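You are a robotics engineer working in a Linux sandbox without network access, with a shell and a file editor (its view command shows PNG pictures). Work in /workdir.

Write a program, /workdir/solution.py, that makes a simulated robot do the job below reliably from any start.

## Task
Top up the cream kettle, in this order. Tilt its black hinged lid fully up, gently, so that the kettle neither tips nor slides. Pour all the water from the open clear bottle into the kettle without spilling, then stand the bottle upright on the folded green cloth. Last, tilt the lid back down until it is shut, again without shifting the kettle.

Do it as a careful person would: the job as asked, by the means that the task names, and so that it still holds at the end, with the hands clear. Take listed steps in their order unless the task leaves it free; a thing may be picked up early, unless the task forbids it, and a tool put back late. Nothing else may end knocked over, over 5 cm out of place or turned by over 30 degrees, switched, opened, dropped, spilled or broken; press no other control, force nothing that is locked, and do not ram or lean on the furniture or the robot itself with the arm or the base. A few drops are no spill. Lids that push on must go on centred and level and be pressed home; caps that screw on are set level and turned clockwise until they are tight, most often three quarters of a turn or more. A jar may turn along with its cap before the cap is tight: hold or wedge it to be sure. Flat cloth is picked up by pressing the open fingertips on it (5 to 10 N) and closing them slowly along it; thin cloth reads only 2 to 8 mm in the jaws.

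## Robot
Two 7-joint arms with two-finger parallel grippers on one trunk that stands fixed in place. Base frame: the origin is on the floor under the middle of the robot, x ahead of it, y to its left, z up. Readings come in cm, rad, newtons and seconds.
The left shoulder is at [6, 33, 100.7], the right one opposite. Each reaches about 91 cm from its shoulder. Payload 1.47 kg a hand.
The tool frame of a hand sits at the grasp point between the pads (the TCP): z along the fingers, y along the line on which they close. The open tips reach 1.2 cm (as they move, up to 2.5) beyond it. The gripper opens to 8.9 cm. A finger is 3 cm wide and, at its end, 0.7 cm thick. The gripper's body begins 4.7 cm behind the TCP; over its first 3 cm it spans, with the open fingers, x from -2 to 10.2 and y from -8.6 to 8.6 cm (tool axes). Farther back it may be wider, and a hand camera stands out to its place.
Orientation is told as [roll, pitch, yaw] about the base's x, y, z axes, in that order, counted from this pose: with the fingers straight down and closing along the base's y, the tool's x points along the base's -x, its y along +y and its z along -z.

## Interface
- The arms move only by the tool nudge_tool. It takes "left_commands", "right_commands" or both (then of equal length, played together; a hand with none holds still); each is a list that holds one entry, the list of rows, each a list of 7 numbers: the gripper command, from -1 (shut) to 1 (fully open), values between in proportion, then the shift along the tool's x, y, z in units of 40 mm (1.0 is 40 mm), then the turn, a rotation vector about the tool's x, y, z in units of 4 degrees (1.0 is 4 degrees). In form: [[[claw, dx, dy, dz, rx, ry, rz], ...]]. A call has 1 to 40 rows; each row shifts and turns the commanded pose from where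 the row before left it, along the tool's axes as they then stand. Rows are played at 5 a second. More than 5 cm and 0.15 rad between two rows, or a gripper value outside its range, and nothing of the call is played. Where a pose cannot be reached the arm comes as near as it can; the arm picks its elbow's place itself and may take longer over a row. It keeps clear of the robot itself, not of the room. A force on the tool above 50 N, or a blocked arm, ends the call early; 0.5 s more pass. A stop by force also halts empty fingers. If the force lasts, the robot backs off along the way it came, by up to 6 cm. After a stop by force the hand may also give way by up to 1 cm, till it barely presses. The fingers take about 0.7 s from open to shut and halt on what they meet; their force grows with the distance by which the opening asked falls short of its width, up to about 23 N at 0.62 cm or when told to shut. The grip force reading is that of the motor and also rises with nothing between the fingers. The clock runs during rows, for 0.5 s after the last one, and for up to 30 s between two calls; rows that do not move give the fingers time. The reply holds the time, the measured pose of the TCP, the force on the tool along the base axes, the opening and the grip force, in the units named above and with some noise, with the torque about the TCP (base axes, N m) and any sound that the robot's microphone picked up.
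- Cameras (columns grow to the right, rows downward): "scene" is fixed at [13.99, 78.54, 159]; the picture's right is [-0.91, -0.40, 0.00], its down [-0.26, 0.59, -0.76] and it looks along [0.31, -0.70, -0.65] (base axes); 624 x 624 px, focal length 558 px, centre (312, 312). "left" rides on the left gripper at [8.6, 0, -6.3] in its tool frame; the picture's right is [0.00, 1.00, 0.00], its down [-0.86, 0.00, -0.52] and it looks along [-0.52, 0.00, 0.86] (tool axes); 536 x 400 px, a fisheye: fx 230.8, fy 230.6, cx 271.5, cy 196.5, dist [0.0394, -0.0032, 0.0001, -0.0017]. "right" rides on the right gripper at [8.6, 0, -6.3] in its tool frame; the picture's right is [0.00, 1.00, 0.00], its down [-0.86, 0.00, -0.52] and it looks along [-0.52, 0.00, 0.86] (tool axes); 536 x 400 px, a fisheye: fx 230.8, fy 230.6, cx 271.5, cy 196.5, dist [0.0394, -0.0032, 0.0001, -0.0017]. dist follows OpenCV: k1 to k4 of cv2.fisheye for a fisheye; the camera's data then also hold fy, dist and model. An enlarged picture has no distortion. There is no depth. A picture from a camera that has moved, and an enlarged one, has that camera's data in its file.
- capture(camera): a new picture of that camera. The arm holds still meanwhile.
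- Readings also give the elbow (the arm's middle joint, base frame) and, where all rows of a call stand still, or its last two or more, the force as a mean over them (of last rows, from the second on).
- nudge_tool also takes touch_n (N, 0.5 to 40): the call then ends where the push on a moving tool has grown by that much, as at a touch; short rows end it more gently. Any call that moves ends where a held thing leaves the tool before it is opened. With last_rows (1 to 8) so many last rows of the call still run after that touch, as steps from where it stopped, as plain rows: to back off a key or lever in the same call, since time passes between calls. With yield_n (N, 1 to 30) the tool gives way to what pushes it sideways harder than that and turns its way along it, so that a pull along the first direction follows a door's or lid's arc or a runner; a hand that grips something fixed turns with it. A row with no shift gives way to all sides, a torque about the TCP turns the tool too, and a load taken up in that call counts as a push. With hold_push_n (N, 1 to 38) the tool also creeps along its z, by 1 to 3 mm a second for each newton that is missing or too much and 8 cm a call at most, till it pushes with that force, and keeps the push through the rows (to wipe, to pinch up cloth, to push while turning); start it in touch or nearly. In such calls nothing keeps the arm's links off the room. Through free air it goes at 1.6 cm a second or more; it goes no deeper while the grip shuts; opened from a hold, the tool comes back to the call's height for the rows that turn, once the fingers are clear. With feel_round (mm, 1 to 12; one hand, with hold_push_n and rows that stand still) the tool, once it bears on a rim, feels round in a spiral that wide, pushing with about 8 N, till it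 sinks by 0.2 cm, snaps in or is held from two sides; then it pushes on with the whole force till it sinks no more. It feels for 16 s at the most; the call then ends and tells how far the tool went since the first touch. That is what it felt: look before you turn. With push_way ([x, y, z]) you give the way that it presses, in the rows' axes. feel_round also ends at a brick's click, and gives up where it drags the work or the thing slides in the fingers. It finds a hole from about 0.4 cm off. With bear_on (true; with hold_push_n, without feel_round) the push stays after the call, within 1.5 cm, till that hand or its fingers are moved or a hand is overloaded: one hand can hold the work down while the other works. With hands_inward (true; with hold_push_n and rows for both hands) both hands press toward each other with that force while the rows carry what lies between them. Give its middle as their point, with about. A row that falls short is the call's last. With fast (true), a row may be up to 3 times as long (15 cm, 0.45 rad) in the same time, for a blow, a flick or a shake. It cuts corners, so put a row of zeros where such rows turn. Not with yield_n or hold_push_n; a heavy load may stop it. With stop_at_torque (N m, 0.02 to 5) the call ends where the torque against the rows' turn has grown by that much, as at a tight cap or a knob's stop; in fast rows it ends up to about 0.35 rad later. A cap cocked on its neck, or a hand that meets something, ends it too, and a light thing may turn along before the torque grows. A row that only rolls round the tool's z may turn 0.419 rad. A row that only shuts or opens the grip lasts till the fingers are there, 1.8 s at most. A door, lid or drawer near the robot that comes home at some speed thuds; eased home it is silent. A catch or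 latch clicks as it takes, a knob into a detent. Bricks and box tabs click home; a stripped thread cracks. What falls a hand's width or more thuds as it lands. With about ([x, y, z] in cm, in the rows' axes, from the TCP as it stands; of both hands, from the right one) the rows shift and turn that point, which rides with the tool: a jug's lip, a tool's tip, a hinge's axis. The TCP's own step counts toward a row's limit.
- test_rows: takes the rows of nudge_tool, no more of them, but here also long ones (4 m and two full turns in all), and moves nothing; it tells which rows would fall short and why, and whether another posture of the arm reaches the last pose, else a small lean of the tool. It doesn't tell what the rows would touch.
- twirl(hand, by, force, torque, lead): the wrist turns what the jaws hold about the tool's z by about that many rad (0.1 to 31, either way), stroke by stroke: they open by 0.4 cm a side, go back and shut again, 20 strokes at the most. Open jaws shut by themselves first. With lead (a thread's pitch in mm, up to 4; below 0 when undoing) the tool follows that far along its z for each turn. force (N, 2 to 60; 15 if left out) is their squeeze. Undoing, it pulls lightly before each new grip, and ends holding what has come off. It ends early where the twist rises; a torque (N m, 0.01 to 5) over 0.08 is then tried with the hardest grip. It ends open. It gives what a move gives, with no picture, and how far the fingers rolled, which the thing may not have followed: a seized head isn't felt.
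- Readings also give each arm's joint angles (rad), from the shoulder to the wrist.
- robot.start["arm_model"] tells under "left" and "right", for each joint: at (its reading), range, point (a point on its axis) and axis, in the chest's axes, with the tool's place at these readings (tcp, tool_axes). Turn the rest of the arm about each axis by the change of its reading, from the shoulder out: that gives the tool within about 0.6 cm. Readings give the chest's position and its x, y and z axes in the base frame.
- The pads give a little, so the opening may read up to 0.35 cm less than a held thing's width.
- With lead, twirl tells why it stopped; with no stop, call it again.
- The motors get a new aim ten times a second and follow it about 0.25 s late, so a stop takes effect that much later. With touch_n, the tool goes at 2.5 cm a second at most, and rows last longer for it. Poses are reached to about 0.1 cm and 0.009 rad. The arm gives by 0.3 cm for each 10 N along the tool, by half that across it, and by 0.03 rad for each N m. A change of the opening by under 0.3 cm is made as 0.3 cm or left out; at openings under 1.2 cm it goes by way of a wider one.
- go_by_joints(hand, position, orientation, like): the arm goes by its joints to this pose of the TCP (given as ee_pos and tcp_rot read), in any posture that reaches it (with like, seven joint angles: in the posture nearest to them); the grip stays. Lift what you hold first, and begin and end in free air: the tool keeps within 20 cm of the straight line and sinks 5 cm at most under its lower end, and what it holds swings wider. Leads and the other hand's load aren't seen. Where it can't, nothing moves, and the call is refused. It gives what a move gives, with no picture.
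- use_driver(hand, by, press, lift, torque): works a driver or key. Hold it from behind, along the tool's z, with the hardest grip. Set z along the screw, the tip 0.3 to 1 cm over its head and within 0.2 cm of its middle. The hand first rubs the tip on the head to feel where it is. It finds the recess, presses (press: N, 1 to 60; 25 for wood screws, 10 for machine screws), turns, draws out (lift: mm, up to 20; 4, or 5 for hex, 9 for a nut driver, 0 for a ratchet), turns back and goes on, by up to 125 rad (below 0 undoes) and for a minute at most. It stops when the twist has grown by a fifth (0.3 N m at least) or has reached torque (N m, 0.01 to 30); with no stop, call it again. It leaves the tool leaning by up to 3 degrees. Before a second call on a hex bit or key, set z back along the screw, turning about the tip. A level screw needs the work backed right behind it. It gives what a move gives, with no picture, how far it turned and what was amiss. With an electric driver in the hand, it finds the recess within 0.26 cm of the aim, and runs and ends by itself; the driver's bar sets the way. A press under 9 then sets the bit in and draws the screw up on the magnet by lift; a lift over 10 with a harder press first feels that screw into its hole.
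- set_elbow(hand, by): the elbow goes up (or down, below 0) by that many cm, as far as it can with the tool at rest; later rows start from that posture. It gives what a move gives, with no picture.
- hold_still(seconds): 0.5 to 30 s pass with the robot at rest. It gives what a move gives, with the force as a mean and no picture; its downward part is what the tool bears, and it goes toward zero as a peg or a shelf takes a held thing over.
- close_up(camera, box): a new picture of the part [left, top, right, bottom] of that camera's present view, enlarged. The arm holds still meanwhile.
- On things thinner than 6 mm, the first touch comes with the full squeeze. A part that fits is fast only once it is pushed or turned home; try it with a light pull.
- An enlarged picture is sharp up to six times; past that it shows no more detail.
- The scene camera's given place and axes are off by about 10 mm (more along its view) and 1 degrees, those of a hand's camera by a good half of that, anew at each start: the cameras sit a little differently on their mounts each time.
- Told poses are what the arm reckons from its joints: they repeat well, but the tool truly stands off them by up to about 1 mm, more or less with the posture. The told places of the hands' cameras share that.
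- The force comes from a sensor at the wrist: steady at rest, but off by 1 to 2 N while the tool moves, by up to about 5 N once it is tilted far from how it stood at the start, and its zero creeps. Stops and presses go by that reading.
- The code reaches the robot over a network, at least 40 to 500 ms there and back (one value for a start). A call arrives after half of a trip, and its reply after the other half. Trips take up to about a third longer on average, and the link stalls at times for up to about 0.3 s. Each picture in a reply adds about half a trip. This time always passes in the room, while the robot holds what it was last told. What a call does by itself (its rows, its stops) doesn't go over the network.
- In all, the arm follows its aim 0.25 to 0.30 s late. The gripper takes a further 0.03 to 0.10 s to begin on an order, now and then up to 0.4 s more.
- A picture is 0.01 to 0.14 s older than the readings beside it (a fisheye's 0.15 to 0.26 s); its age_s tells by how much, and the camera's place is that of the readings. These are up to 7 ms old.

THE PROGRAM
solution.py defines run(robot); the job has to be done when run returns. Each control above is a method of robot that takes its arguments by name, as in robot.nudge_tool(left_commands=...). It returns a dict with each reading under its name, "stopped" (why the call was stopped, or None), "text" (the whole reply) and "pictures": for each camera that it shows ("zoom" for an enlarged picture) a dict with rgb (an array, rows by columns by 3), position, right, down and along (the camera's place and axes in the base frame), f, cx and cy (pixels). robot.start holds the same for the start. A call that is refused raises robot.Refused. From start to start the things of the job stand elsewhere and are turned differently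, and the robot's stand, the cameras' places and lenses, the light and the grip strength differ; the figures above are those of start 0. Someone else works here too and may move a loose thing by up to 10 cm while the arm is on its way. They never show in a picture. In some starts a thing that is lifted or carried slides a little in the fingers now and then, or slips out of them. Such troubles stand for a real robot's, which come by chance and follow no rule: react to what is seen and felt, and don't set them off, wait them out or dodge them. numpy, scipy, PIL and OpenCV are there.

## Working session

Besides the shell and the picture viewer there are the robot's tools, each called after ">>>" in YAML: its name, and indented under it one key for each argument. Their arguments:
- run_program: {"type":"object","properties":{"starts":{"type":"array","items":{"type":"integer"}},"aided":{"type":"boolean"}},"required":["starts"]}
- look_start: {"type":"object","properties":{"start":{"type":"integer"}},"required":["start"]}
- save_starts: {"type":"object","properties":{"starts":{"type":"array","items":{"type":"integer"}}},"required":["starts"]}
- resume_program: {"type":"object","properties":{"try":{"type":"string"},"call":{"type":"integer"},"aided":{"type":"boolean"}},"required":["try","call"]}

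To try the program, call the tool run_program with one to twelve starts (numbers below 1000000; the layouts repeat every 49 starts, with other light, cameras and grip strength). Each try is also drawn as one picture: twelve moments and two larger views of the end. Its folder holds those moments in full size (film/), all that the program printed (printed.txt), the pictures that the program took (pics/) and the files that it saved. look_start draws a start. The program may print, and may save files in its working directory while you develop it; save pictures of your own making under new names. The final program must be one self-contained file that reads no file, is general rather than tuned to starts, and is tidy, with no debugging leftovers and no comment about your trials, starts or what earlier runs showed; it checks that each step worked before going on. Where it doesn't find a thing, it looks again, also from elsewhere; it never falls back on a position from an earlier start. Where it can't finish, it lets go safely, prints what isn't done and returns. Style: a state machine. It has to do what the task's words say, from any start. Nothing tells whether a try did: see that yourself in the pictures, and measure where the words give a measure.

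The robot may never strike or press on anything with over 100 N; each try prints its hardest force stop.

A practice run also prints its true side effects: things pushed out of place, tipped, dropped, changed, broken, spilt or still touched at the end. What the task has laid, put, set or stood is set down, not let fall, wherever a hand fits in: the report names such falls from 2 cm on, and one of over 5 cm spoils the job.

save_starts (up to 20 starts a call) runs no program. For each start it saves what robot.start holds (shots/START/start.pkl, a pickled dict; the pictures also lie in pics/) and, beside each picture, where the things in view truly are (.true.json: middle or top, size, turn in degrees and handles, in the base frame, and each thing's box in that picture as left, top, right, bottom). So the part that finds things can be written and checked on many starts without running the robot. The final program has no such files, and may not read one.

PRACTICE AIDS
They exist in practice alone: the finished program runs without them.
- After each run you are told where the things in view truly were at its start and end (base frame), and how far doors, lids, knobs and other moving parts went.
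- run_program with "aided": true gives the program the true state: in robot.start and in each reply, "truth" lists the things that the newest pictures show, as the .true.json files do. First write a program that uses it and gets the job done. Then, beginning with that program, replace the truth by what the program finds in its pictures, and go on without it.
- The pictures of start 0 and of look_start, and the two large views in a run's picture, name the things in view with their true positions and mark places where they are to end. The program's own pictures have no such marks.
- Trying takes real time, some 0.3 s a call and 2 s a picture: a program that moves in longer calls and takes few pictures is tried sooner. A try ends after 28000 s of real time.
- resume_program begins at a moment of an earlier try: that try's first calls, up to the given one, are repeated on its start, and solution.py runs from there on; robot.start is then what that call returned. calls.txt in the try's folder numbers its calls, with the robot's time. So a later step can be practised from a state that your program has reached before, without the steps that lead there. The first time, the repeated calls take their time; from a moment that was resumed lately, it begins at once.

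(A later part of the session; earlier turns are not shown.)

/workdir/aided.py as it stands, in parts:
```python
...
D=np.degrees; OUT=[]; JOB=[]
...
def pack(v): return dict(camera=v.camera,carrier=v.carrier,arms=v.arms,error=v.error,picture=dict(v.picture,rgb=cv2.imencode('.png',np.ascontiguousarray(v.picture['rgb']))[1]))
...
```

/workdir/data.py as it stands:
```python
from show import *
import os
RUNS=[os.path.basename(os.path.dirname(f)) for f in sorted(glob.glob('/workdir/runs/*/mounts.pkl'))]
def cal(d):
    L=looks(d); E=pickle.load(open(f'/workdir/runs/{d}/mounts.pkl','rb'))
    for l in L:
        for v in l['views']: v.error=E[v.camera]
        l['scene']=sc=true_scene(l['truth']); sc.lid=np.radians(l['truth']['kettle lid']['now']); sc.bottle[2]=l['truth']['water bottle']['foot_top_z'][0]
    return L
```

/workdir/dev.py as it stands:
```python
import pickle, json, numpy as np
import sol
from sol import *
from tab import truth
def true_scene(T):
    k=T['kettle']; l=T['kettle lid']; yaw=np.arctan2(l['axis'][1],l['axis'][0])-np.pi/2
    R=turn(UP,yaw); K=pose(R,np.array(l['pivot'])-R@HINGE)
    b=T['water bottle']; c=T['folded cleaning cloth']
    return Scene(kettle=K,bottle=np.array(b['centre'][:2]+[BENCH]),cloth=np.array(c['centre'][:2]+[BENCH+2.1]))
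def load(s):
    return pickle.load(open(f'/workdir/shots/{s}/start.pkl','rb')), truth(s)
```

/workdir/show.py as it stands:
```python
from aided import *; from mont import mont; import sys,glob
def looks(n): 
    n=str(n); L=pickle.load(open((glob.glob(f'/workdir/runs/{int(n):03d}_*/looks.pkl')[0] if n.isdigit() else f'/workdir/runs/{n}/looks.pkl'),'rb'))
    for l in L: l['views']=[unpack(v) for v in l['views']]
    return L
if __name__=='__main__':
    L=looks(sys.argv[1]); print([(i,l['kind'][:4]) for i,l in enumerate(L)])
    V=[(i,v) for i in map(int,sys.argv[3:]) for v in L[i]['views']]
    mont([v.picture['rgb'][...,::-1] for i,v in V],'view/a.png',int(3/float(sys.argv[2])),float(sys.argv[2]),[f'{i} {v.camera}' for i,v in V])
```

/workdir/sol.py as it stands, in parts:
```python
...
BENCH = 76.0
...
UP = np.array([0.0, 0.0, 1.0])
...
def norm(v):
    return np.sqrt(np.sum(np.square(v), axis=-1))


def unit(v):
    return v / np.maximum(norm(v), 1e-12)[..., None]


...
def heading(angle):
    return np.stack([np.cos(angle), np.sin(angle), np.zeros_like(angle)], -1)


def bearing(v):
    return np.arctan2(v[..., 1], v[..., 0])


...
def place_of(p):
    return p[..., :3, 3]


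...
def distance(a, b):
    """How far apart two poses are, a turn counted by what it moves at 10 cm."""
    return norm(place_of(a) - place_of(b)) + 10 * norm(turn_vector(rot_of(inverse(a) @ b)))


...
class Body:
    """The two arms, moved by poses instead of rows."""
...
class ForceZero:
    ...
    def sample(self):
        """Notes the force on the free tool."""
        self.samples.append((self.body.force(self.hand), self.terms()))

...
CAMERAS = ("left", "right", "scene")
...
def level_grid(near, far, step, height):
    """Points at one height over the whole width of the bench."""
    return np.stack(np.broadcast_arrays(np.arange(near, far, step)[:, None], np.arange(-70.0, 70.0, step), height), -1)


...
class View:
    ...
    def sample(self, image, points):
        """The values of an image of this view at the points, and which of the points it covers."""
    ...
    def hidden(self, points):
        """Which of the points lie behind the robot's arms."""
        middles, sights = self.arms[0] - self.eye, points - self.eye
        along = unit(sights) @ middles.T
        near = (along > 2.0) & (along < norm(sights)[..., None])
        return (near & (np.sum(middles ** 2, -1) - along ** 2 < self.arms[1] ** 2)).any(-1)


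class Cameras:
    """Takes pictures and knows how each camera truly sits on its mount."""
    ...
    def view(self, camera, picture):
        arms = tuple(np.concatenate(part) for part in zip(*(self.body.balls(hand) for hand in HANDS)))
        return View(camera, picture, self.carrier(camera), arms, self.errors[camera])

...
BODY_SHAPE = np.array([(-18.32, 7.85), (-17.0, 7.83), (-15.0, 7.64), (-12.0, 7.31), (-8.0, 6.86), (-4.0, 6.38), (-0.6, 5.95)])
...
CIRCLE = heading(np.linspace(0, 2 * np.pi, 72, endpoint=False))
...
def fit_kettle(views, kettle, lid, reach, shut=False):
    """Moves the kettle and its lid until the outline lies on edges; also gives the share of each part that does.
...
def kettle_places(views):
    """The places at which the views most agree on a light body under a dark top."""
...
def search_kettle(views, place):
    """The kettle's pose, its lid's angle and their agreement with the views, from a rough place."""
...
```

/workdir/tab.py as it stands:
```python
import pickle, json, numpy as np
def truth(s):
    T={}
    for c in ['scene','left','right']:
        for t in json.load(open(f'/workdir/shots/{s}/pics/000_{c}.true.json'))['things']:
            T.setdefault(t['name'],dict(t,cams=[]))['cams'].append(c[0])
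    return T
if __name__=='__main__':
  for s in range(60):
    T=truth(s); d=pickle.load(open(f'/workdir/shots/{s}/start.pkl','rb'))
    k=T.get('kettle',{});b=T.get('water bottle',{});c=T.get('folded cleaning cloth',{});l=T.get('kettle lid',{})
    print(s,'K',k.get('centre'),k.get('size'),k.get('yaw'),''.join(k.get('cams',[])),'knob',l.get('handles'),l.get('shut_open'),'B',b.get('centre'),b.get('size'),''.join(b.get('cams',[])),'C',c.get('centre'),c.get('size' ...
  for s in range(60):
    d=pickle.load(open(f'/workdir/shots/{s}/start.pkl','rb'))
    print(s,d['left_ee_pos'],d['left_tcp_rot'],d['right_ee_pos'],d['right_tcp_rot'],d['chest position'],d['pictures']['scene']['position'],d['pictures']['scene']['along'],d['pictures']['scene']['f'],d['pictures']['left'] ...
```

>>> run_program:
  starts: [5,7,8,10,11,12,13,14]
  aided: true

```text
start 5: the program ran to its end; ended at 609 s after 378 calls; force stops 0; side effects: none; picture: runs/026_start5/film.png
truly, at the start (base frame, cm): kettle lid middle [62.8, -28.2, 95.9], turned to -0.0 degrees (shut 0.0, open 82.0); water bottle middle [55.2, 5.9, 86.6], turned -28.0 degrees; kettle middle [62.7, -31.0, 85.8], turned -92.0 degrees; folded cleaning cloth middle [51.0, 42.0, 77.0], turned -99.0 degrees
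truly, at the end (base frame, cm): kettle lid middle [62.8, -28.4, 95.9], turned to -0.0 degrees (shut 0.0, open 82.0); water bottle middle [51.2, 41.8, 88.7], turned -6.0 degrees; kettle middle [62.6, -31.2, 85.8], turned -92.0 degrees; folded cleaning cloth middle [51.0, 42.0, 77.0], turned -99.0 degrees
truly, parts that move: kettle lid turns from 0 (shut) to 82 (open) degrees: -0 at the start, -0 to 82 on the way, -0 at the end; kettle switch turns from 0 (shut) to 14 (open) degrees: -0 at the start, -0 to -0 on the way, 0 at the end
  the kettle is not to be seen
  the kettle is not to be seen
  the kettle is not to be seen
  the kettle is not to be seen
The kettle is topped up and shut, and the bottle stands on the cloth.

start 7: the program ran to its end; ended at 472 s after 354 calls; force stops 0; side effects: none; picture: runs/026_start7/film.png
truly, at the start (base frame, cm): kettle lid middle [56.4, -26.2, 95.9], turned to -0.0 degrees (shut 0.0, open 82.0); water bottle middle [63.7, 3.2, 86.6], turned 130.0 degrees; kettle middle [53.6, -26.6, 85.8], turned -172.0 degrees; folded cleaning cloth middle [53.6, 31.6, 77.0], turned -6.0 degrees; lid middle [48.0, 5.0, 76.6], turned -90.0 degrees
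truly, at the end (base frame, cm): kettle lid middle [56.3, -26.2, 95.9], turned to -0.0 degrees (shut 0.0, open 82.0); water bottle middle [53.5, 31.9, 88.7], turned 65.0 degrees; kettle middle [53.5, -26.6, 85.8], turned -172.0 degrees; folded cleaning cloth middle [53.6, 31.6, 77.0], turned -6.0 degrees
truly, parts that move: kettle lid turns from 0 (shut) to 82 (open) degrees: -0 at the start, -0 to 82 on the way, -0 at the end; kettle switch turns from 0 (shut) to 14 (open) degrees: -0 at the start, -0 to -0 on the way, 0 at the end
  the kettle is not to be seen
  the kettle is not to be seen
The kettle is topped up and shut, and the bottle stands on the cloth.

start 8: the program ran to its end; ended at 567 s after 308 calls; force stops 0; side effects: none; picture: runs/026_start8/film.png
truly, at the start (base frame, cm): kettle lid middle [68.4, -36.4, 95.9], turned to -0.0 degrees (shut 0.0, open 82.0); water bottle middle [67.8, -1.8, 86.6], turned -143.0 degrees; kettle middle [67.4, -39.1, 85.8], turned -110.0 degrees; folded cleaning cloth middle [70.8, 21.8, 77.0], turned -72.0 degrees
truly, at the end (base frame, cm): kettle lid middle [68.4, -36.5, 95.9], turned to -0.0 degrees (shut 0.0, open 82.0); water bottle middle [70.6, 22.1, 88.7], turned -139.0 degrees; kettle middle [67.4, -39.1, 85.8], turned -111.0 degrees; folded cleaning cloth middle [70.8, 21.8, 77.0], turned -72.0 degrees
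truly, parts that move: kettle lid turns from 0 (shut) to 82 (open) degrees: -0 at the start, -0 to 82 on the way, -0 at the end; kettle switch turns from 0 (shut) to 14 (open) degrees: -0 at the start, -0 to -0 on the way, 0 at the end
The kettle is topped up and shut, and the bottle stands on the cloth.

start 10: the program ran to its end; ended at 475 s after 285 calls; force stops 0; side effects: none; picture: runs/026_start10/film.png
truly, at the start (base frame, cm): kettle lid middle [67.4, -8.7, 95.9], turned to -0.0 degrees (shut 0.0, open 82.0); water bottle middle [54.9, 9.3, 86.6], turned 140.0 degrees; kettle middle [68.2, -11.4, 85.8], turned -72.0 degrees; folded cleaning cloth middle [56.4, 36.0, 77.0], turned 100.0 degrees
truly, at the end (base frame, cm): kettle lid middle [67.3, -8.8, 95.9], turned to -0.0 degrees (shut 0.0, open 82.0); water bottle middle [55.9, 35.9, 88.7], turned 159.0 degrees; kettle middle [68.2, -11.5, 85.8], turned -72.0 degrees; folded cleaning cloth middle [56.4, 36.0, 77.0], turned 100.0 degrees
truly, parts that move: kettle lid turns from 0 (shut) to 82 (open) degrees: -0 at the start, -0 to 82 on the way, -0 at the end; kettle switch turns from 0 (shut) to 14 (open) degrees: -0 at the start, -0 to -0 on the way, 0 at the end
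The kettle is topped up and shut, and the bottle stands on the cloth.

start 11: the program ran to its end; ended at 401 s after 306 calls; force stops 0; side effects: none; picture: runs/026_start11/film.png
truly, at the start (base frame, cm): kettle lid middle [68.7, -1.6, 95.9], turned to -0.0 degrees (shut 0.0, open 82.0); water bottle middle [51.8, 10.2, 86.6], turned -172.0 degrees; kettle middle [69.4, -4.3, 85.8], turned -73.0 degrees; folded cleaning cloth middle [65.5, 26.0, 77.0], turned -108.0 degrees
truly, at the end (base frame, cm): kettle lid middle [68.7, -1.7, 95.9], turned to -0.0 degrees (shut 0.0, open 82.0); water bottle middle [65.6, 25.9, 88.7], turned 167.0 degrees; kettle middle [69.4, -4.5, 85.8], turned -74.0 degrees; folded cleaning cloth middle [65.5, 26.0, 77.0], turned -108.0 degrees
truly, parts that move: kettle lid turns from 0 (shut) to 82 (open) degrees: -0 at the start, -0 to 82 on the way, -0 at the end; kettle switch turns from 0 (shut) to 14 (open) degrees: -0 at the start, -0 to -0 on the way, 0 at the end
The kettle is topped up and shut, and the bottle stands on the cloth.

start 12: the program ran to its end; ended at 492 s after 311 calls; force stops 0; side effects: none; picture: runs/026_start12/film.png
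truly, at the start (base frame, cm): kettle lid middle [71.3, -32.6, 95.9], turned to -0.0 degrees (shut 0.0, open 82.0); water bottle middle [60.3, -9.2, 86.6], turned 74.0 degrees; kettle middle [68.9, -31.1, 85.8], turned 150.0 degrees; folded cleaning cloth middle [67.3, 24.5, 77.0], turned -89.0 degrees; lid middle [53.0, 0.0, 76.6], turned -90.0 degrees
truly, at the end (base frame, cm): kettle lid middle [71.3, -32.3, 95.9], turned to -0.0 degrees (shut 0.0, open 82.0); water bottle middle [66.9, 24.5, 88.7], turned 144.0 degrees; kettle middle [68.9, -30.8, 85.8], turned 149.0 degrees; folded cleaning cloth middle [67.3, 24.5, 77.0], turned -89.0 degrees
truly, parts that move: kettle lid turns from 0 (shut) to 82 (open) degrees: -0 at the start, -0 to 82 on the way, -0 at the end; kettle switch turns from 0 (shut) to 14 (open) degrees: -0 at the start, -0 to -0 on the way, 0 at the end; kitchen scale tare button slides from 0 (shut) to 2 (open) mm: -0 at the start, -0 to -0 on the way, -0 at the end
The kettle is topped up and shut, and the bottle stands on the cloth.

start 13: the program ran to its end; ended at 595 s after 465 calls; force stops 0; side effects: none; picture: runs/026_start13/film.png
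truly, at the start (base frame, cm): kettle lid middle [55.5, -28.6, 95.9], turned to -0.0 degrees (shut 0.0, open 82.0); water bottle middle [69.1, 10.3, 86.6], turned 130.0 degrees; kettle middle [53.1, -30.1, 85.8], turned -148.0 degrees; folded cleaning cloth middle [51.6, 42.0, 77.0], turned 33.0 degrees; lid middle [48.0, 5.0, 76.6], turned -90.0 degrees
truly, at the end (base frame, cm): kettle lid middle [55.5, -28.7, 95.9], turned to -0.0 degrees (shut 0.0, open 82.0); water bottle middle [51.3, 42.2, 88.7], turned 120.0 degrees; kettle middle [53.0, -30.1, 85.8], turned -149.0 degrees; folded cleaning cloth middle [51.6, 42.0, 77.0], turned 33.0 degrees
truly, parts that move: kettle lid turns from 0 (shut) to 82 (open) degrees: -0 at the start, -0 to 82 on the way, -0 at the end; kettle switch turns from 0 (shut) to 14 (open) degrees: -0 at the start, -0 to -0 on the way, 0 at the end
  the kettle is not to be seen
  the kettle is not to be seen
  the kettle is not to be seen
  the kettle is not to be seen
  the kettle is not to be seen
  the kettle is not to be seen
  no standing bottle is to be seen
The kettle is topped up and shut, and the bottle stands on the cloth.

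start 14: the program ran to its end; ended at 432 s after 293 calls; force stops 0; side effects: none; picture: runs/026_start14/film.png
truly, at the start (base frame, cm): kettle lid middle [79.9, -20.0, 96.0], turned to -0.0 degrees (shut 0.0, open 82.0); water bottle middle [57.4, -17.8, 86.6], turned -120.0 degrees; kettle middle [77.3, -19.5, 85.9], turned 168.0 degrees; folded cleaning cloth middle [66.9, 15.4, 77.0], turned 41.0 degrees
truly, at the end (base frame, cm): kettle lid middle [79.9, -20.0, 96.0], turned to -0.0 degrees (shut 0.0, open 82.0); water bottle middle [66.6, 16.2, 88.7], turned -37.0 degrees; kettle middle [77.3, -19.5, 85.9], turned 168.0 degrees; folded cleaning cloth middle [66.9, 15.4, 77.0], turned 41.0 degrees
truly, parts that move: kettle lid turns from 0 (shut) to 82 (open) degrees: -0 at the start, -0 to 82 on the way, -0 at the end; kettle switch turns from 0 (shut) to 14 (open) degrees: 0 at the start, 0 to 0 on the way, 0 at the end
The kettle is topped up and shut, and the bottle stands on the cloth.
```

```bash
cd /workdir; for s in 5 13; do echo "== $s"; grep -v swing runs/026_start$s/trace.txt | cut -c1-150; done
```

```text
== 5
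0 s: survey the bench
    eye 0 calibrate 
58 s: see what is left to do
    eye 1 everything TROUBLE the kettle is not to be seen
  the kettle is not to be seen
    eye 2 everything TROUBLE the kettle is not to be seen
  the kettle is not to be seen
    eye 3 everything K[ 0.12 -0.4   0.06] yaw0.1 lid0.0/-0.0 B[-0.08 -0.18  0.17] C[ 0.  -0.5 -0.1]
132 s: tilt the lid up
    lid way {spin:3.29 lean:0.4 slip:0. score:1. hand:right} 
    eye 4 kettle K[-0.03 -0.18  0.02] yaw-0.1 lid0.0/-0.0
    eye 5 kettle K[-0.03 -0.17  0.05] yaw0.1 lid0.0/-0.0
    eye 6 kettle K[-0.02 -0.19  0.04] yaw0.1 lid0.0/-0.0
225 s: see what is left to do
    eye 7 everything K[ 0.08 -0.3  -0.02] yaw0.1 lid81.2/82.0 B[-0.09 -0.23  0.21] C[ 0.  -0.5 -0.1]
236 s: take the bottle
    take way {facing:0.75 score:1. hand:left pour:{facing:0.07 veer:-1.54 wary:0.06 score:1. hand:left}} [-0.6  0.   9.3] 
    eye 8 bottle B[-0.06 -0.25  0.24]
    eye 9 bottle B[-0.03 -0.16  0.2 ]
    eye 10 bottle B[-0.05 -0.12  0.17]
    eye 11 bottle B[-0.03 -0.06  0.1 ]
    eye 12 bottle B[-0.04 -0.01  0.09]
    eye 13 grip [-0.14  0.05  0.04] tilt 0/0 grip [-0.59  0.    9.34]
306 s: pour the water into the kettle
    eye 14 grip [-0.1   0.06  0.21] tilt 0/0 grip [-0.56  0.    9.26]
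    eye 15 grip [-0.06  0.02  0.28] tilt 0/1 grip [-0.7   0.    9.23]
    eye 16 kettle K[-0.06 -0.36 -0.02] yaw0.1 lid81.2/82.0
    eye 17 grip [0.04 0.   0.17] tilt 31/31 grip [-0.67  0.    9.26]
    eye 18 kettle K[ 0.02 -0.43 -0.01] yaw0.1 lid81.2/82.0
    eye 19 grip [-0.08  0.03  0.47] tilt 57/57 grip [-0.63  0.    9.03]
    eye 20 kettle K[ 0.09 -0.31 -0.02] yaw0.1 lid81.2/82.0
    eye 21 grip [ 0.02 -0.06  0.55] tilt 120/120 grip [-0.67  0.    8.9 ]
364 s: stand the bottle down
    eye 22 grip [0.02 0.03 0.31] tilt 0/1 grip [-0.64  0.    9.17]
    stand way {facing:1.16 score:1. hand:left} [51.  41.5 78. ] 
    eye 23 grip [-0.27  0.06  0.42] tilt 1/0 grip [-0.37  0.    9.  ]
    eye 24 cloth C[ 0.  -0.5 -0.1]
    eye 25 grip [-0.24  0.01  0.48] tilt 0/0 grip [-0.41  0.    8.96]
    eye 26 cloth C[ 0.  -1.  -0.1]
    down [0.06 0.14 0.53] 
405 s: see what is left to do
    eye 27 everything K[ 0.07 -0.28 -0.02] yaw0.1 lid81.2/81.9 B[-0.22  0.    0.11] C[ 0.  -0.5 -0.1]
418 s: tilt the lid shut
    lid way {spin:-3.02 lean:0.4 slip:0. score:1. hand:right} 
    eye 28 kettle K[-0.   -0.19  0.  ] yaw0.1 lid81.2/81.9
    eye 29 kettle K[-0.06 -0.18  0.04] yaw-0.1 lid81.2/81.9
    eye 30 kettle K[-0.02 -0.22  0.03] yaw-0.1 lid81.3/81.9
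528 s: see what is left to do
    eye 31 everything TROUBLE the kettle is not to be seen
  the kettle is not to be seen
    eye 32 everything TROUBLE the kettle is not to be seen
  the kettle is not to be seen
    eye 33 everything K[ 0.09 -0.38  0.06] yaw0.1 lid0.0/-0.0 B[-0.24  0.34 -0.03] C[ 0.  -0.5 -0.1]
The kettle is topped up and shut, and the bottle stands on the cloth.
== 13
0 s: survey the bench
    eye 0 calibrate 
52 s: see what is left to do
    eye 1 everything TROUBLE the kettle is not to be seen
  the kettle is not to be seen
    eye 2 everything TROUBLE the kettle is not to be seen
  the kettle is not to be seen
    eye 3 everything TROUBLE the kettle is not to be seen
  the kettle is not to be seen
    eye 4 everything K[-0.04 -0.    0.  ] yaw-0.3 lid-0.0/-0.0 B[ 0.11 -0.09  0.18] C[-0.1  0.  -0.1]
137 s: tilt the lid up
    lid way {spin:-1.36 lean:-0.38 slip:0. score:0.96 hand:right} 
    eye 5 kettle K[-0.08 -0.02  0.  ] yaw-0.5 lid-0.0/-0.0
    eye 6 kettle K[-0.04 -0.04 -0.03] yaw-0.4 lid-0.0/-0.0
    eye 7 kettle K[-0.06 -0.02 -0.04] yaw-0.5 lid-0.0/-0.0
220 s: see what is left to do
    eye 8 everything K[ 0.01  0.   -0.08] yaw-0.3 lid80.9/82.0 B[ 0.09 -0.11  0.09] C[-0.1  0.  -0.1]
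223 s: take the bottle
    take way {facing:-0.74 score:1. hand:left pour:{facing:-1.19 veer:-1.57 wary:0.16 score:1. hand:left}} [-0.6  0.   9.3] 
    route left [-1.66  0.79  2.11  2.44  0.52 -0.13 -1.18] [-1.66  0.8   2.08  2.46  0.34 -0.13 -1.03] 
    eye 9 bottle B[0.19 0.06 0.04]
    eye 10 bottle B[ 0.22 -0.03  0.09]
    eye 11 bottle B[ 0.19 -0.04  0.17]
    eye 12 bottle B[ 0.2  -0.01  0.17]
    eye 13 bottle B[ 0.22 -0.03  0.14]
    eye 14 grip [ 0.17 -0.07  0.2 ] tilt 0/0 grip [-0.66  0.    9.3 ]
287 s: pour the water into the kettle
    eye 15 grip [0.25 0.09 0.2 ] tilt 0/0 grip [-0.73  0.    9.3 ]
    eye 16 grip [0.07 0.06 0.17] tilt 0/0 grip [-0.55  0.    9.29]
    eye 17 kettle K[ 0.14  0.   -0.08] yaw-0.4 lid80.7/82.0
    eye 18 grip [ 0.14 -0.04  0.14] tilt 31/31 grip [-0.56  0.    9.32]
    eye 19 kettle K[ 0.15  0.04 -0.05] yaw-0.3 lid81.1/82.0
    eye 20 grip [ 0.05 -0.04  0.11] tilt 58/57 grip [-0.57  0.    9.31]
    eye 21 kettle K[ 0.11  0.03 -0.06] yaw-0.3 lid81.1/82.0
    eye 22 grip [0.09 0.   0.46] tilt 120/119 grip [-0.55  0.    9.16]
339 s: stand the bottle down
    eye 23 grip [0.13 0.06 0.22] tilt 0/1 grip [-0.48  0.    9.32]
    stand way {facing:-0.79 score:1. hand:left} [51.5 42.  78. ] 
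    route left [-2.11  1.42  1.96  2.38 -0.34  0.62 -0.87] [-2.2   1.21  1.98  2.39  0.06  0.58 -1.16] 
    eye 24 grip [ 0.35 -0.01  0.17] tilt 0/0 grip [-0.44  0.    9.86]
    eye 25 cloth C[-0.1  0.  -0.1]
    eye 26 grip [0.32 0.06 0.19] tilt 0/0 grip [-0.44  0.    9.82]
    eye 27 cloth C[-0.1  0.  -0.1]
    down [ 0.01 -0.01  0.19] 
380 s: see what is left to do
    eye 28 everything K[ 0.04  0.   -0.07] yaw-0.3 lid80.7/81.9 B[ 0.29 -0.05  0.09] C[-0.1  0.  -0.1]
400 s: tilt the lid shut
    lid way {spin:-1.37 lean:-0.41 slip:0. score:0.95 hand:right} 
    eye 29 kettle K[-0.03  0.12 -0.1 ] yaw-0.1 lid80.7/81.9
    eye 30 kettle K[ 0.01  0.17 -0.05] yaw-0.3 lid80.6/81.9
    eye 31 kettle K[ 0.    0.2  -0.06] yaw-0.2 lid80.8/81.9
488 s: see what is left to do
    eye 32 everything TROUBLE the kettle is not to be seen
  the kettle is not to be seen
    eye 33 everything TROUBLE the kettle is not to be seen
  the kettle is not to be seen
    eye 34 everything TROUBLE the kettle is not to be seen
  the kettle is not to be seen
    eye 35 everything TROUBLE no standing bottle is to be seen
  no standing bottle is to be seen
    eye 36 everything K[-0.12  0.12  0.03] yaw0.1 lid-0.0/-0.0 B[ 0.21 -0.03  0.28] C[-0.1  0.  -0.1]
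The kettle is topped up and shut, and the bottle stands on the cloth.
```

```bash
cd /workdir; cat > tv2.py <<'EOF'
from data import *
np.set_printoptions(suppress=True,precision=2,linewidth=170)
for d in sys.argv[1:]:
    for i,l in enumerate(cal(d)):
        if l['kind']!='everything' or l['result'] is not None: continue
        sc=l['scene']; V=l['views']; P=kettle_places(V[:3])
        print(d,i,len(V),[np.round(norm((p-place_of(sc.kettle))[:2]),1) for p in P], [ (v.camera[0],bool(v.hidden(place_of(sc.kettle)))) for v in V[:3]])
        K,lid,q=search_kettle(V[3:6],P[0]); print('   ',round(distance(K,sc.kettle),2),round(D(lid)),q, fit_kettle(V[3:6],sc.kettle,sc.lid,0.8)[2])
EOF
OMP_NUM_THREADS=1 python tv2.py 026_start5 026_start7 026_start13; python show.py 026_start13 0.6 1 3 | cut -c1-100
```

```text
026_start5 1 11 [np.float64(1.2), np.float64(24.4), np.float64(35.8)] [('l', False), ('r', False), ('s', False)]
    0.45 67 [0.93 0.96 0.88 0.19] [0.92 0.96 0.89 0.83]
026_start5 2 10 [np.float64(1.2), np.float64(24.4), np.float64(33.4)] [('l', False), ('r', False), ('s', False)]
    0.38 73 [0.95 0.98 0.93 0.3 ] [0.94 0.98 0.92 0.97]
026_start5 31 11 [np.float64(1.3), np.float64(24.4), np.float64(35.7)] [('l', False), ('r', False), ('s', False)]
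    0.43 68 [0.93 0.96 0.9  0.18] [0.93 0.96 0.89 0.85]
026_start5 32 10 [np.float64(1.3), np.float64(24.4), np.float64(33.3)] [('l', False), ('r', False), ('s', False)]
    0.37 74 [0.94 0.96 0.94 0.26] [0.94 0.96 0.93 0.98]
026_start7 25 10 [np.float64(1.8), np.float64(28.7), np.float64(97.1)] [('l', False), ('r', False), ('s', False)]
    13.45 -5 [0.8  0.9  0.06 0.47] [0.89 0.95 0.95 0.79]
026_start7 30 10 [np.float64(1.7), np.float64(28.8), np.float64(97.1)] [('l', False), ('r', False), ('s', False)]
    13.49 46 [0.74 0.9  0.06 0.12] [0.87 0.98 0.95 0.69]
026_start13 1 11 [np.float64(39.0), np.float64(99.1), np.float64(30.0)] [('l', False), ('r', False), ('s', False)]
    54.43 18 [0.07 0.   0.15 0.17] [0.13 0.   0.   0.32]
026_start13 2 10 [np.float64(37.0), np.float64(30.0), np.float64(99.1)] [('l', False), ('r', False), ('s', False)]
    54.03 55 [0.17 0.02 0.09 0.03] [0. 0. 0. 0.]
026_start13 3 11 [np.float64(32.1), np.float64(39.8), np.float64(99.1)] [('l', False), ('r', False), ('s', False)]
    46.28 38 [0.05 0.   0.06 0.12] [0.  0.  0.  0.8]
026_start13 32 11 [np.float64(99.3), np.float64(93.4), np.float64(39.0)] [('l', False), ('r', False), ('s', False)]
    95.43 47 [0.   0.   0.17 0.2 ] [0. 0. 0. 0.]
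026_start13 33 10 [np.float64(99.3), np.float64(37.1), np.float64(30.2)] [('l', False), ('r', False), ('s', False)]
    123.57 17 [0.11 0.   0.   0.6 ] [0. 0. 0. 0.]
026_start13 34 11 [np.float64(32.3), np.float64(99.3), np.float64(40.0)] [('l', False), ('r', False), ('s', False)]
    46.5 40 [0.04 0.02 0.08 0.12] [0.   0.   0.   0.73]
026_start13 35 27 [np.float64(32.9), np.float64(37.0), np.float64(0.9)] [('l', False), ('r', False), ('s', False)]
    56.67 17 [0.1  0.   0.03 0.1 ] [0.95 0.   0.   0.  ]
[(0, 'cali'), (1, 'ever'), (2, 'ever'), (3, 'ever'), (4, 'ever'), (5, 'kett'), (6, 'kett'), (7, 'ket
```

View /workdir/view/a.png

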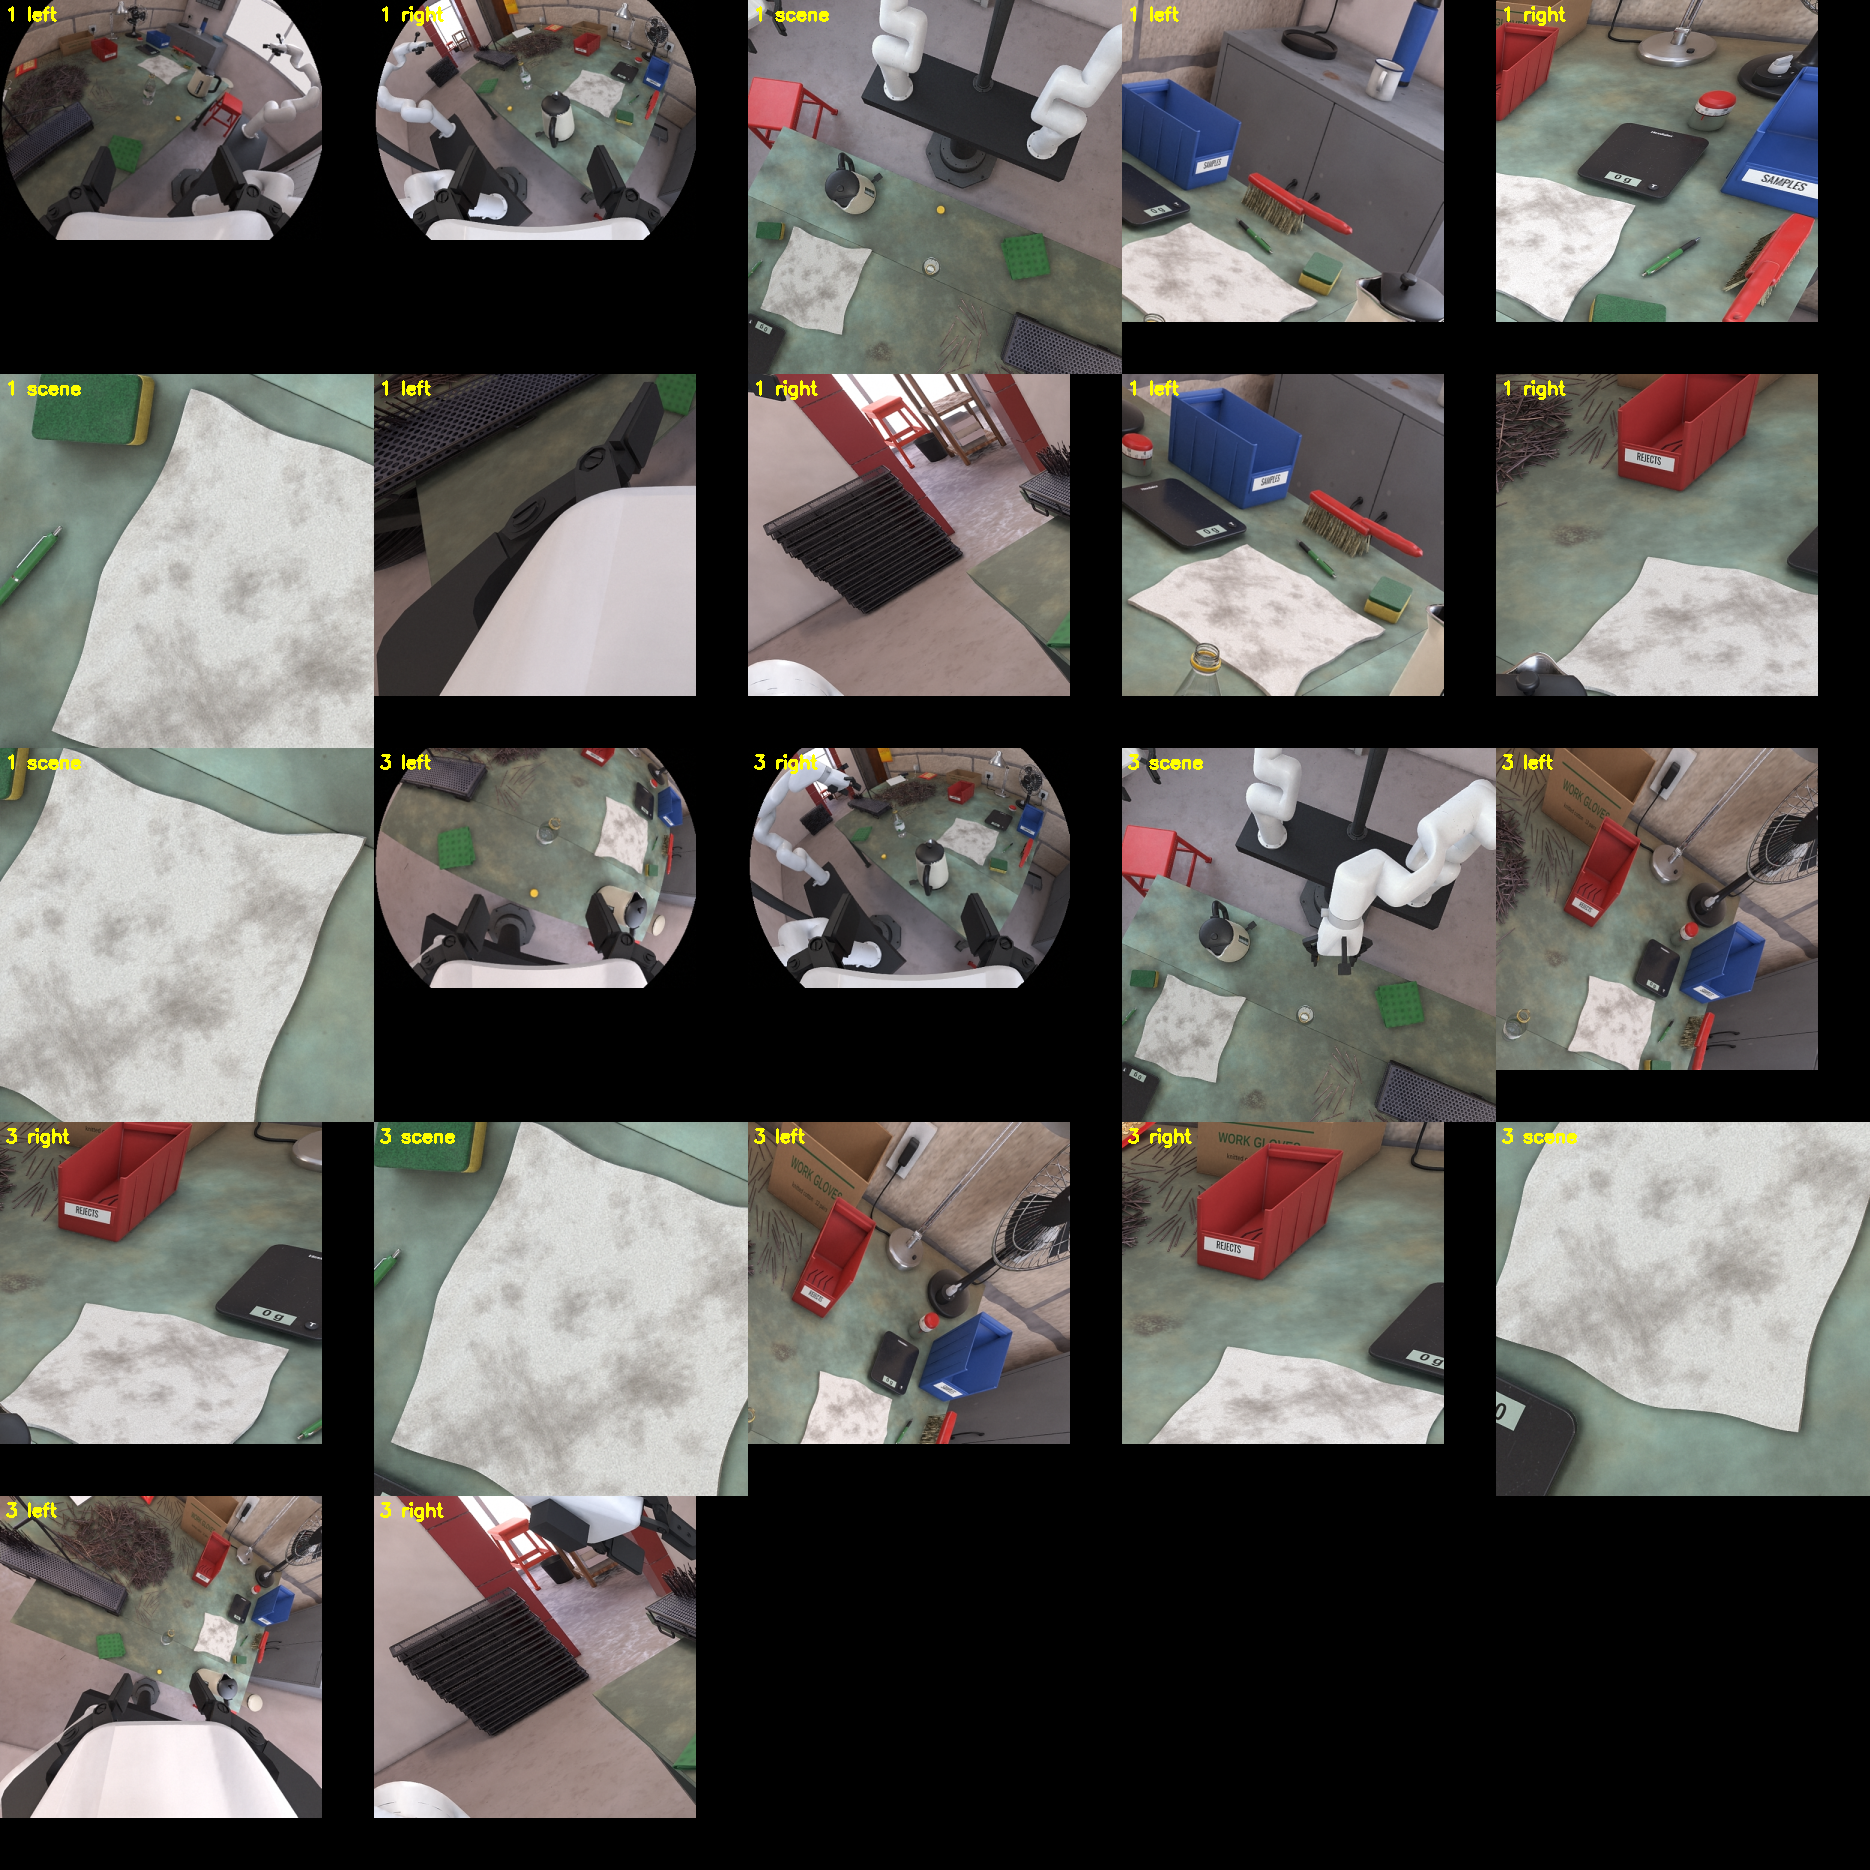

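```bash
cd /workdir; cat > wides.py <<'EOF'
from data import *
from dev import load
import types
out=[]
for d in RUNS:
    for i,l in enumerate(cal(d)):
        if l['kind'] in('wide','everything'): out.append((f'{d}:{i}',[pack(v) for v in l['views'][:3]],l['scene']))
for s in range(60):
    d,T=load(s); c=Cameras(Body(types.SimpleNamespace(start=d)))
    out.append((f'shot:{s}',[pack(c.view(k,d['pictures'][k])) for k in CAMERAS],true_scene(T)))
pickle.dump(out,open('wides.pkl','wb')); print(len(out))
EOF
python wides.py; cat > tw.py <<'EOF'
from data import *
np.set_printoptions(suppress=True,precision=2,linewidth=170)
W=pickle.load(open('wides.pkl','rb')); A=[];B=[]
wall=(CIRCLE[::3,None]*BODY_SHAPE[2:6,1:]+BODY_SHAPE[2:6,:1]*UP).reshape(-1,3); top=np.vstack([4.5*CIRCLE[::9],2*CIRCLE[::18]])
def feat(c): l=np.log(c+6); return np.stack([l.mean(-1),l[...,0]-l[...,2],l[...,1]-(l[...,0]+l[...,2])/2],-1)
for n,V,sc in W:
    for v in map(unpack,V):
        k=place_of(sc.kettle)
        if v.hidden(k-5*UP): continue
        g=level_grid(42,96,2,BENCH); c,cov=v.sample(v.smooth,g); cov&=~v.hidden(g)
        ref=np.median(feat(c[cov]),0)
        f=(unit(wall*[1,1,0])+0.1*UP)@unit(v.eye-k)>0.15
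        c,cov=v.sample(v.smooth,k+wall[f]); t,_=v.sample(v.smooth,k+top)
        if cov.all() and f.sum()>5: A.append([*np.median(feat(c)-ref,0),*np.median(feat(t)-ref,0),sc.lid>0.5,*ref])
A=np.array(A)
for m in (0,1): print(m,(A[:,6]==m).sum()); print(np.percentile(A[A[:,6]==m],[0,2,10,50,90,98,100],axis=0))
EOF
python tw.py
```

```text
144
0 294
[[-0.72 -0.09 -0.1  -1.03 -0.18 -0.12  0.    4.34 -0.13  0.03]
 [ 0.04 -0.05 -0.06 -0.79 -0.14 -0.1   0.    4.42 -0.02  0.04]
 [ 0.13 -0.01 -0.05 -0.62 -0.09 -0.1   0.    4.48  0.01  0.05]
 [ 0.26  0.08 -0.04 -0.5  -0.06 -0.09  0.    4.76  0.06  0.06]
 [ 0.54  0.13 -0.04 -0.36 -0.03 -0.09  0.    4.94  0.13  0.08]
 [ 0.66  0.14 -0.03 -0.24  0.01 -0.08  0.    5.03  0.17  0.08]
 [ 0.69  0.16 -0.01  0.12  0.03 -0.05  0.    5.09  0.27  0.1 ]]
1 114
[[ 0.07 -0.05 -0.05 -1.14 -0.16 -0.11  1.    4.25 -0.02  0.04]
 [ 0.09 -0.03 -0.05 -1.12 -0.14 -0.1   1.    4.35 -0.01  0.04]
 [ 0.15 -0.01 -0.05 -1.04 -0.08 -0.09  1.    4.43  0.02  0.04]
 [ 0.29  0.11 -0.04 -0.85 -0.01 -0.07  1.    4.58  0.06  0.06]
 [ 0.63  0.13 -0.04 -0.11  0.06 -0.06  1.    4.87  0.14  0.07]
 [ 0.7   0.14 -0.03  0.19  0.08 -0.05  1.    4.96  0.18  0.08]
 [ 0.72  0.15 -0.03  0.37  0.1  -0.05  1.    5.1   0.19  0.09]]
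```

```bash
cd /workdir; cat > tw2.py <<'EOF'
from data import *
import time
np.set_printoptions(suppress=True,precision=2,linewidth=170)
W=pickle.load(open('wides.pkl','rb'))[int(sys.argv[1])::2]
grid=level_grid(BENCH_FRONT,96.,1.0,BENCH+HINGE_HEIGHT); P=grid.reshape(-1,1,3)
def around(toward,angles,shape):
    return (heading(toward[:,None]+np.array(angles))[:,:,None]*shape[:,1:]+shape[:,:1]*UP).reshape(len(toward),-1,3)
res=[]
for n,V,sc in W:
    F=[]
    for v in map(unpack,V):
        light=np.log(v.smooth+10); to=bearing(v.eye-P[:,0])
        S=lambda angles,shape: v.sample(light,P+around(to,angles,np.array(shape)))
        wall,cov=S(np.linspace(-1.1,1.1,7),BODY_SHAPE[2:6])
        top,c2=S(np.arange(8)*np.pi/4,[(0,2.),(0,4.5)])
        band,_=S(np.linspace(-1.1,1.1,7),[(-19.1,7.9)])
        out,_=S([-1.57,1.57],BODY_SHAPE[2:6]+[0,1.3])
        mw=np.median(wall,1)[:,None]; mt=np.median(top,1)[:,None]
        f=[np.tanh((wall-mt)[...,0]/0.4).mean(1),np.tanh((mw-top)[...,0]/0.4).mean(1),np.tanh((mw-band)[...,0]/0.3).mean(1),
           np.exp(-(norm(wall-mw)/0.3)**2).mean(1),np.tanh(norm(out-mw)/0.25).mean(1),
           np.tanh(((mw[...,0]-mw[...,2])-(mt[...,0]-mt[...,2]))[:,0]/0.08),
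           cov.all(1)&c2.all(1)&~v.hidden(P[:,0]-5*UP)]
        F.append(np.array(f,np.float16))
    res.append((n,np.array(F),norm((P[:,0]-place_of(sc.kettle))[:,:2]).astype(np.float16)))
pickle.dump(res,open(f'/tmp/feat{sys.argv[1]}.pkl','wb'))
EOF
time (OMP_NUM_THREADS=1 python tw2.py 0 & OMP_NUM_THREADS=1 python tw2.py 1; wait)
cat > tw3.py <<'EOF'
import pickle,numpy as np
np.set_printoptions(suppress=True,precision=2,linewidth=170)
R=pickle.load(open('/tmp/feat0.pkl','rb'))+pickle.load(open('/tmp/feat1.pkl','rb'))
p=lambda x:np.maximum(x,0)
V={'sum5':lambda f:(f[0]+f[1]+f[2]+f[3]+f[4])/5-0.35,'sum6':lambda f:(f[0]+f[1]+f[2]+f[3]+f[4]+f[5])/6-0.3,
 'prod5':lambda f:p(f[0])*p(f[1])*p(f[2])*f[3]*f[4],'prod4':lambda f:p(f[1])*p(f[2])*f[3]*f[4],
 'gm4':lambda f:(p(f[1])*p(f[2])*f[3]*f[4])**.5,'gm5':lambda f:(p(f[1])*p(f[2])*f[3]*f[4]*p(f[5]))**.4,'min':lambda f:np.min(f[:5],0),
 'gm3':lambda f:(p(f[1])*p(f[2])*f[3])**.6,'gmb':lambda f:(p(f[1]+f[2])/2*f[3]*f[4])}
for k,fn in V.items():
    M=[]
    for n,F,dist in R:
        F=F.astype(np.float32); s=sum(fn(f)*f[6] for f in F)
        t=s[dist<3.0].max(); o=s[dist>6].max(); M.append((t,o,t/max(o,1e-3),dist[dist<6][s[dist<6].argmax()],n.startswith('shot'),n))
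    for sh in (0,1):
        A=np.array([m[:4] for m in M if m[4]==sh],float); print(k,sh,'true',np.percentile(A[:,0],[0,10,50]),'false',np.percentile(A[:,1],[50,100]),'ratio',np.percentile(A[:,2],[0,5,50]),'fail',(A[:,2]<1).sum(),'err',A[:,3].max())
EOF
python tw3.py
```

```text
sum5 0 true [0.95 1.09 1.51] false [0.84 1.05] ratio [1.07 1.3  1.73] fail 0 err 1.3095703125
sum5 1 true [0.49 0.79 1.27] false [0.8  1.06] ratio [0.77 0.95 1.52] fail 6 err 3.958984375
sum6 0 true [0.95 1.14 1.56] false [0.87 1.28] ratio [1.17 1.28 1.72] fail 0 err 1.9716796875
sum6 1 true [0.56 0.94 1.47] false [0.93 1.33] ratio [0.81 0.94 1.53] fail 6 err 3.505859375
prod5 0 true [0.72 0.93 1.27] false [0.43 0.56] ratio [1.64 1.74 3.09] fail 0 err 1.3095703125
prod5 1 true [0.33 0.44 0.81] false [0.45 0.82] ratio [0.58 0.78 1.77] fail 9 err 3.2109375
prod4 0 true [0.74 1.08 1.42] false [0.54 0.73] ratio [1.51 1.69 2.64] fail 0 err 1.3095703125
prod4 1 true [0.4  0.54 0.98] false [0.57 0.92] ratio [0.68 0.88 1.67] fail 7 err 3.958984375
gm4 0 true [1.29 1.54 2.06] false [1.1  1.43] ratio [1.08 1.31 1.78] fail 0 err 1.3095703125
gm4 1 true [0.7  1.07 1.68] false [1.07 1.54] ratio [0.75 0.86 1.47] fail 7 err 3.958984375
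gm5 0 true [0.83 1.34 1.89] false [0.9  1.49] ratio [1.01 1.32 1.99] fail 0 err 4.08984375
gm5 1 true [0.74 1.16 1.78] false [1.08 1.5 ] ratio [0.82 0.95 1.57] fail 4 err 3.958984375
min 0 true [0.81 1.28 1.86] false [1.14 1.66] ratio [0.72 1.   1.54] fail 5 err 5.83203125
min 1 true [0.63 0.96 1.64] false [1.09 1.54] ratio [0.71 0.78 1.36] fail 13 err 4.3515625
gm3 0 true [1.25 1.56 2.1 ] false [1.23 1.59] ratio [0.97 1.16 1.69] fail 2 err 1.375
gm3 1 true [0.66 1.02 1.68] false [1.24 1.67] ratio [0.63 0.72 1.31] fail 12 err 3.958984375
gmb 0 true [0.9  1.21 1.52] false [0.85 1.03] ratio [1.05 1.29 1.77] fail 0 err 1.880859375
gmb 1 true [0.48 0.69 1.19] false [0.78 1.17] ratio [0.66 0.81 1.38] fail 13 err 3.958984375
real	0m46.982s
user	1m27.805s
sys	0m4.194s
```

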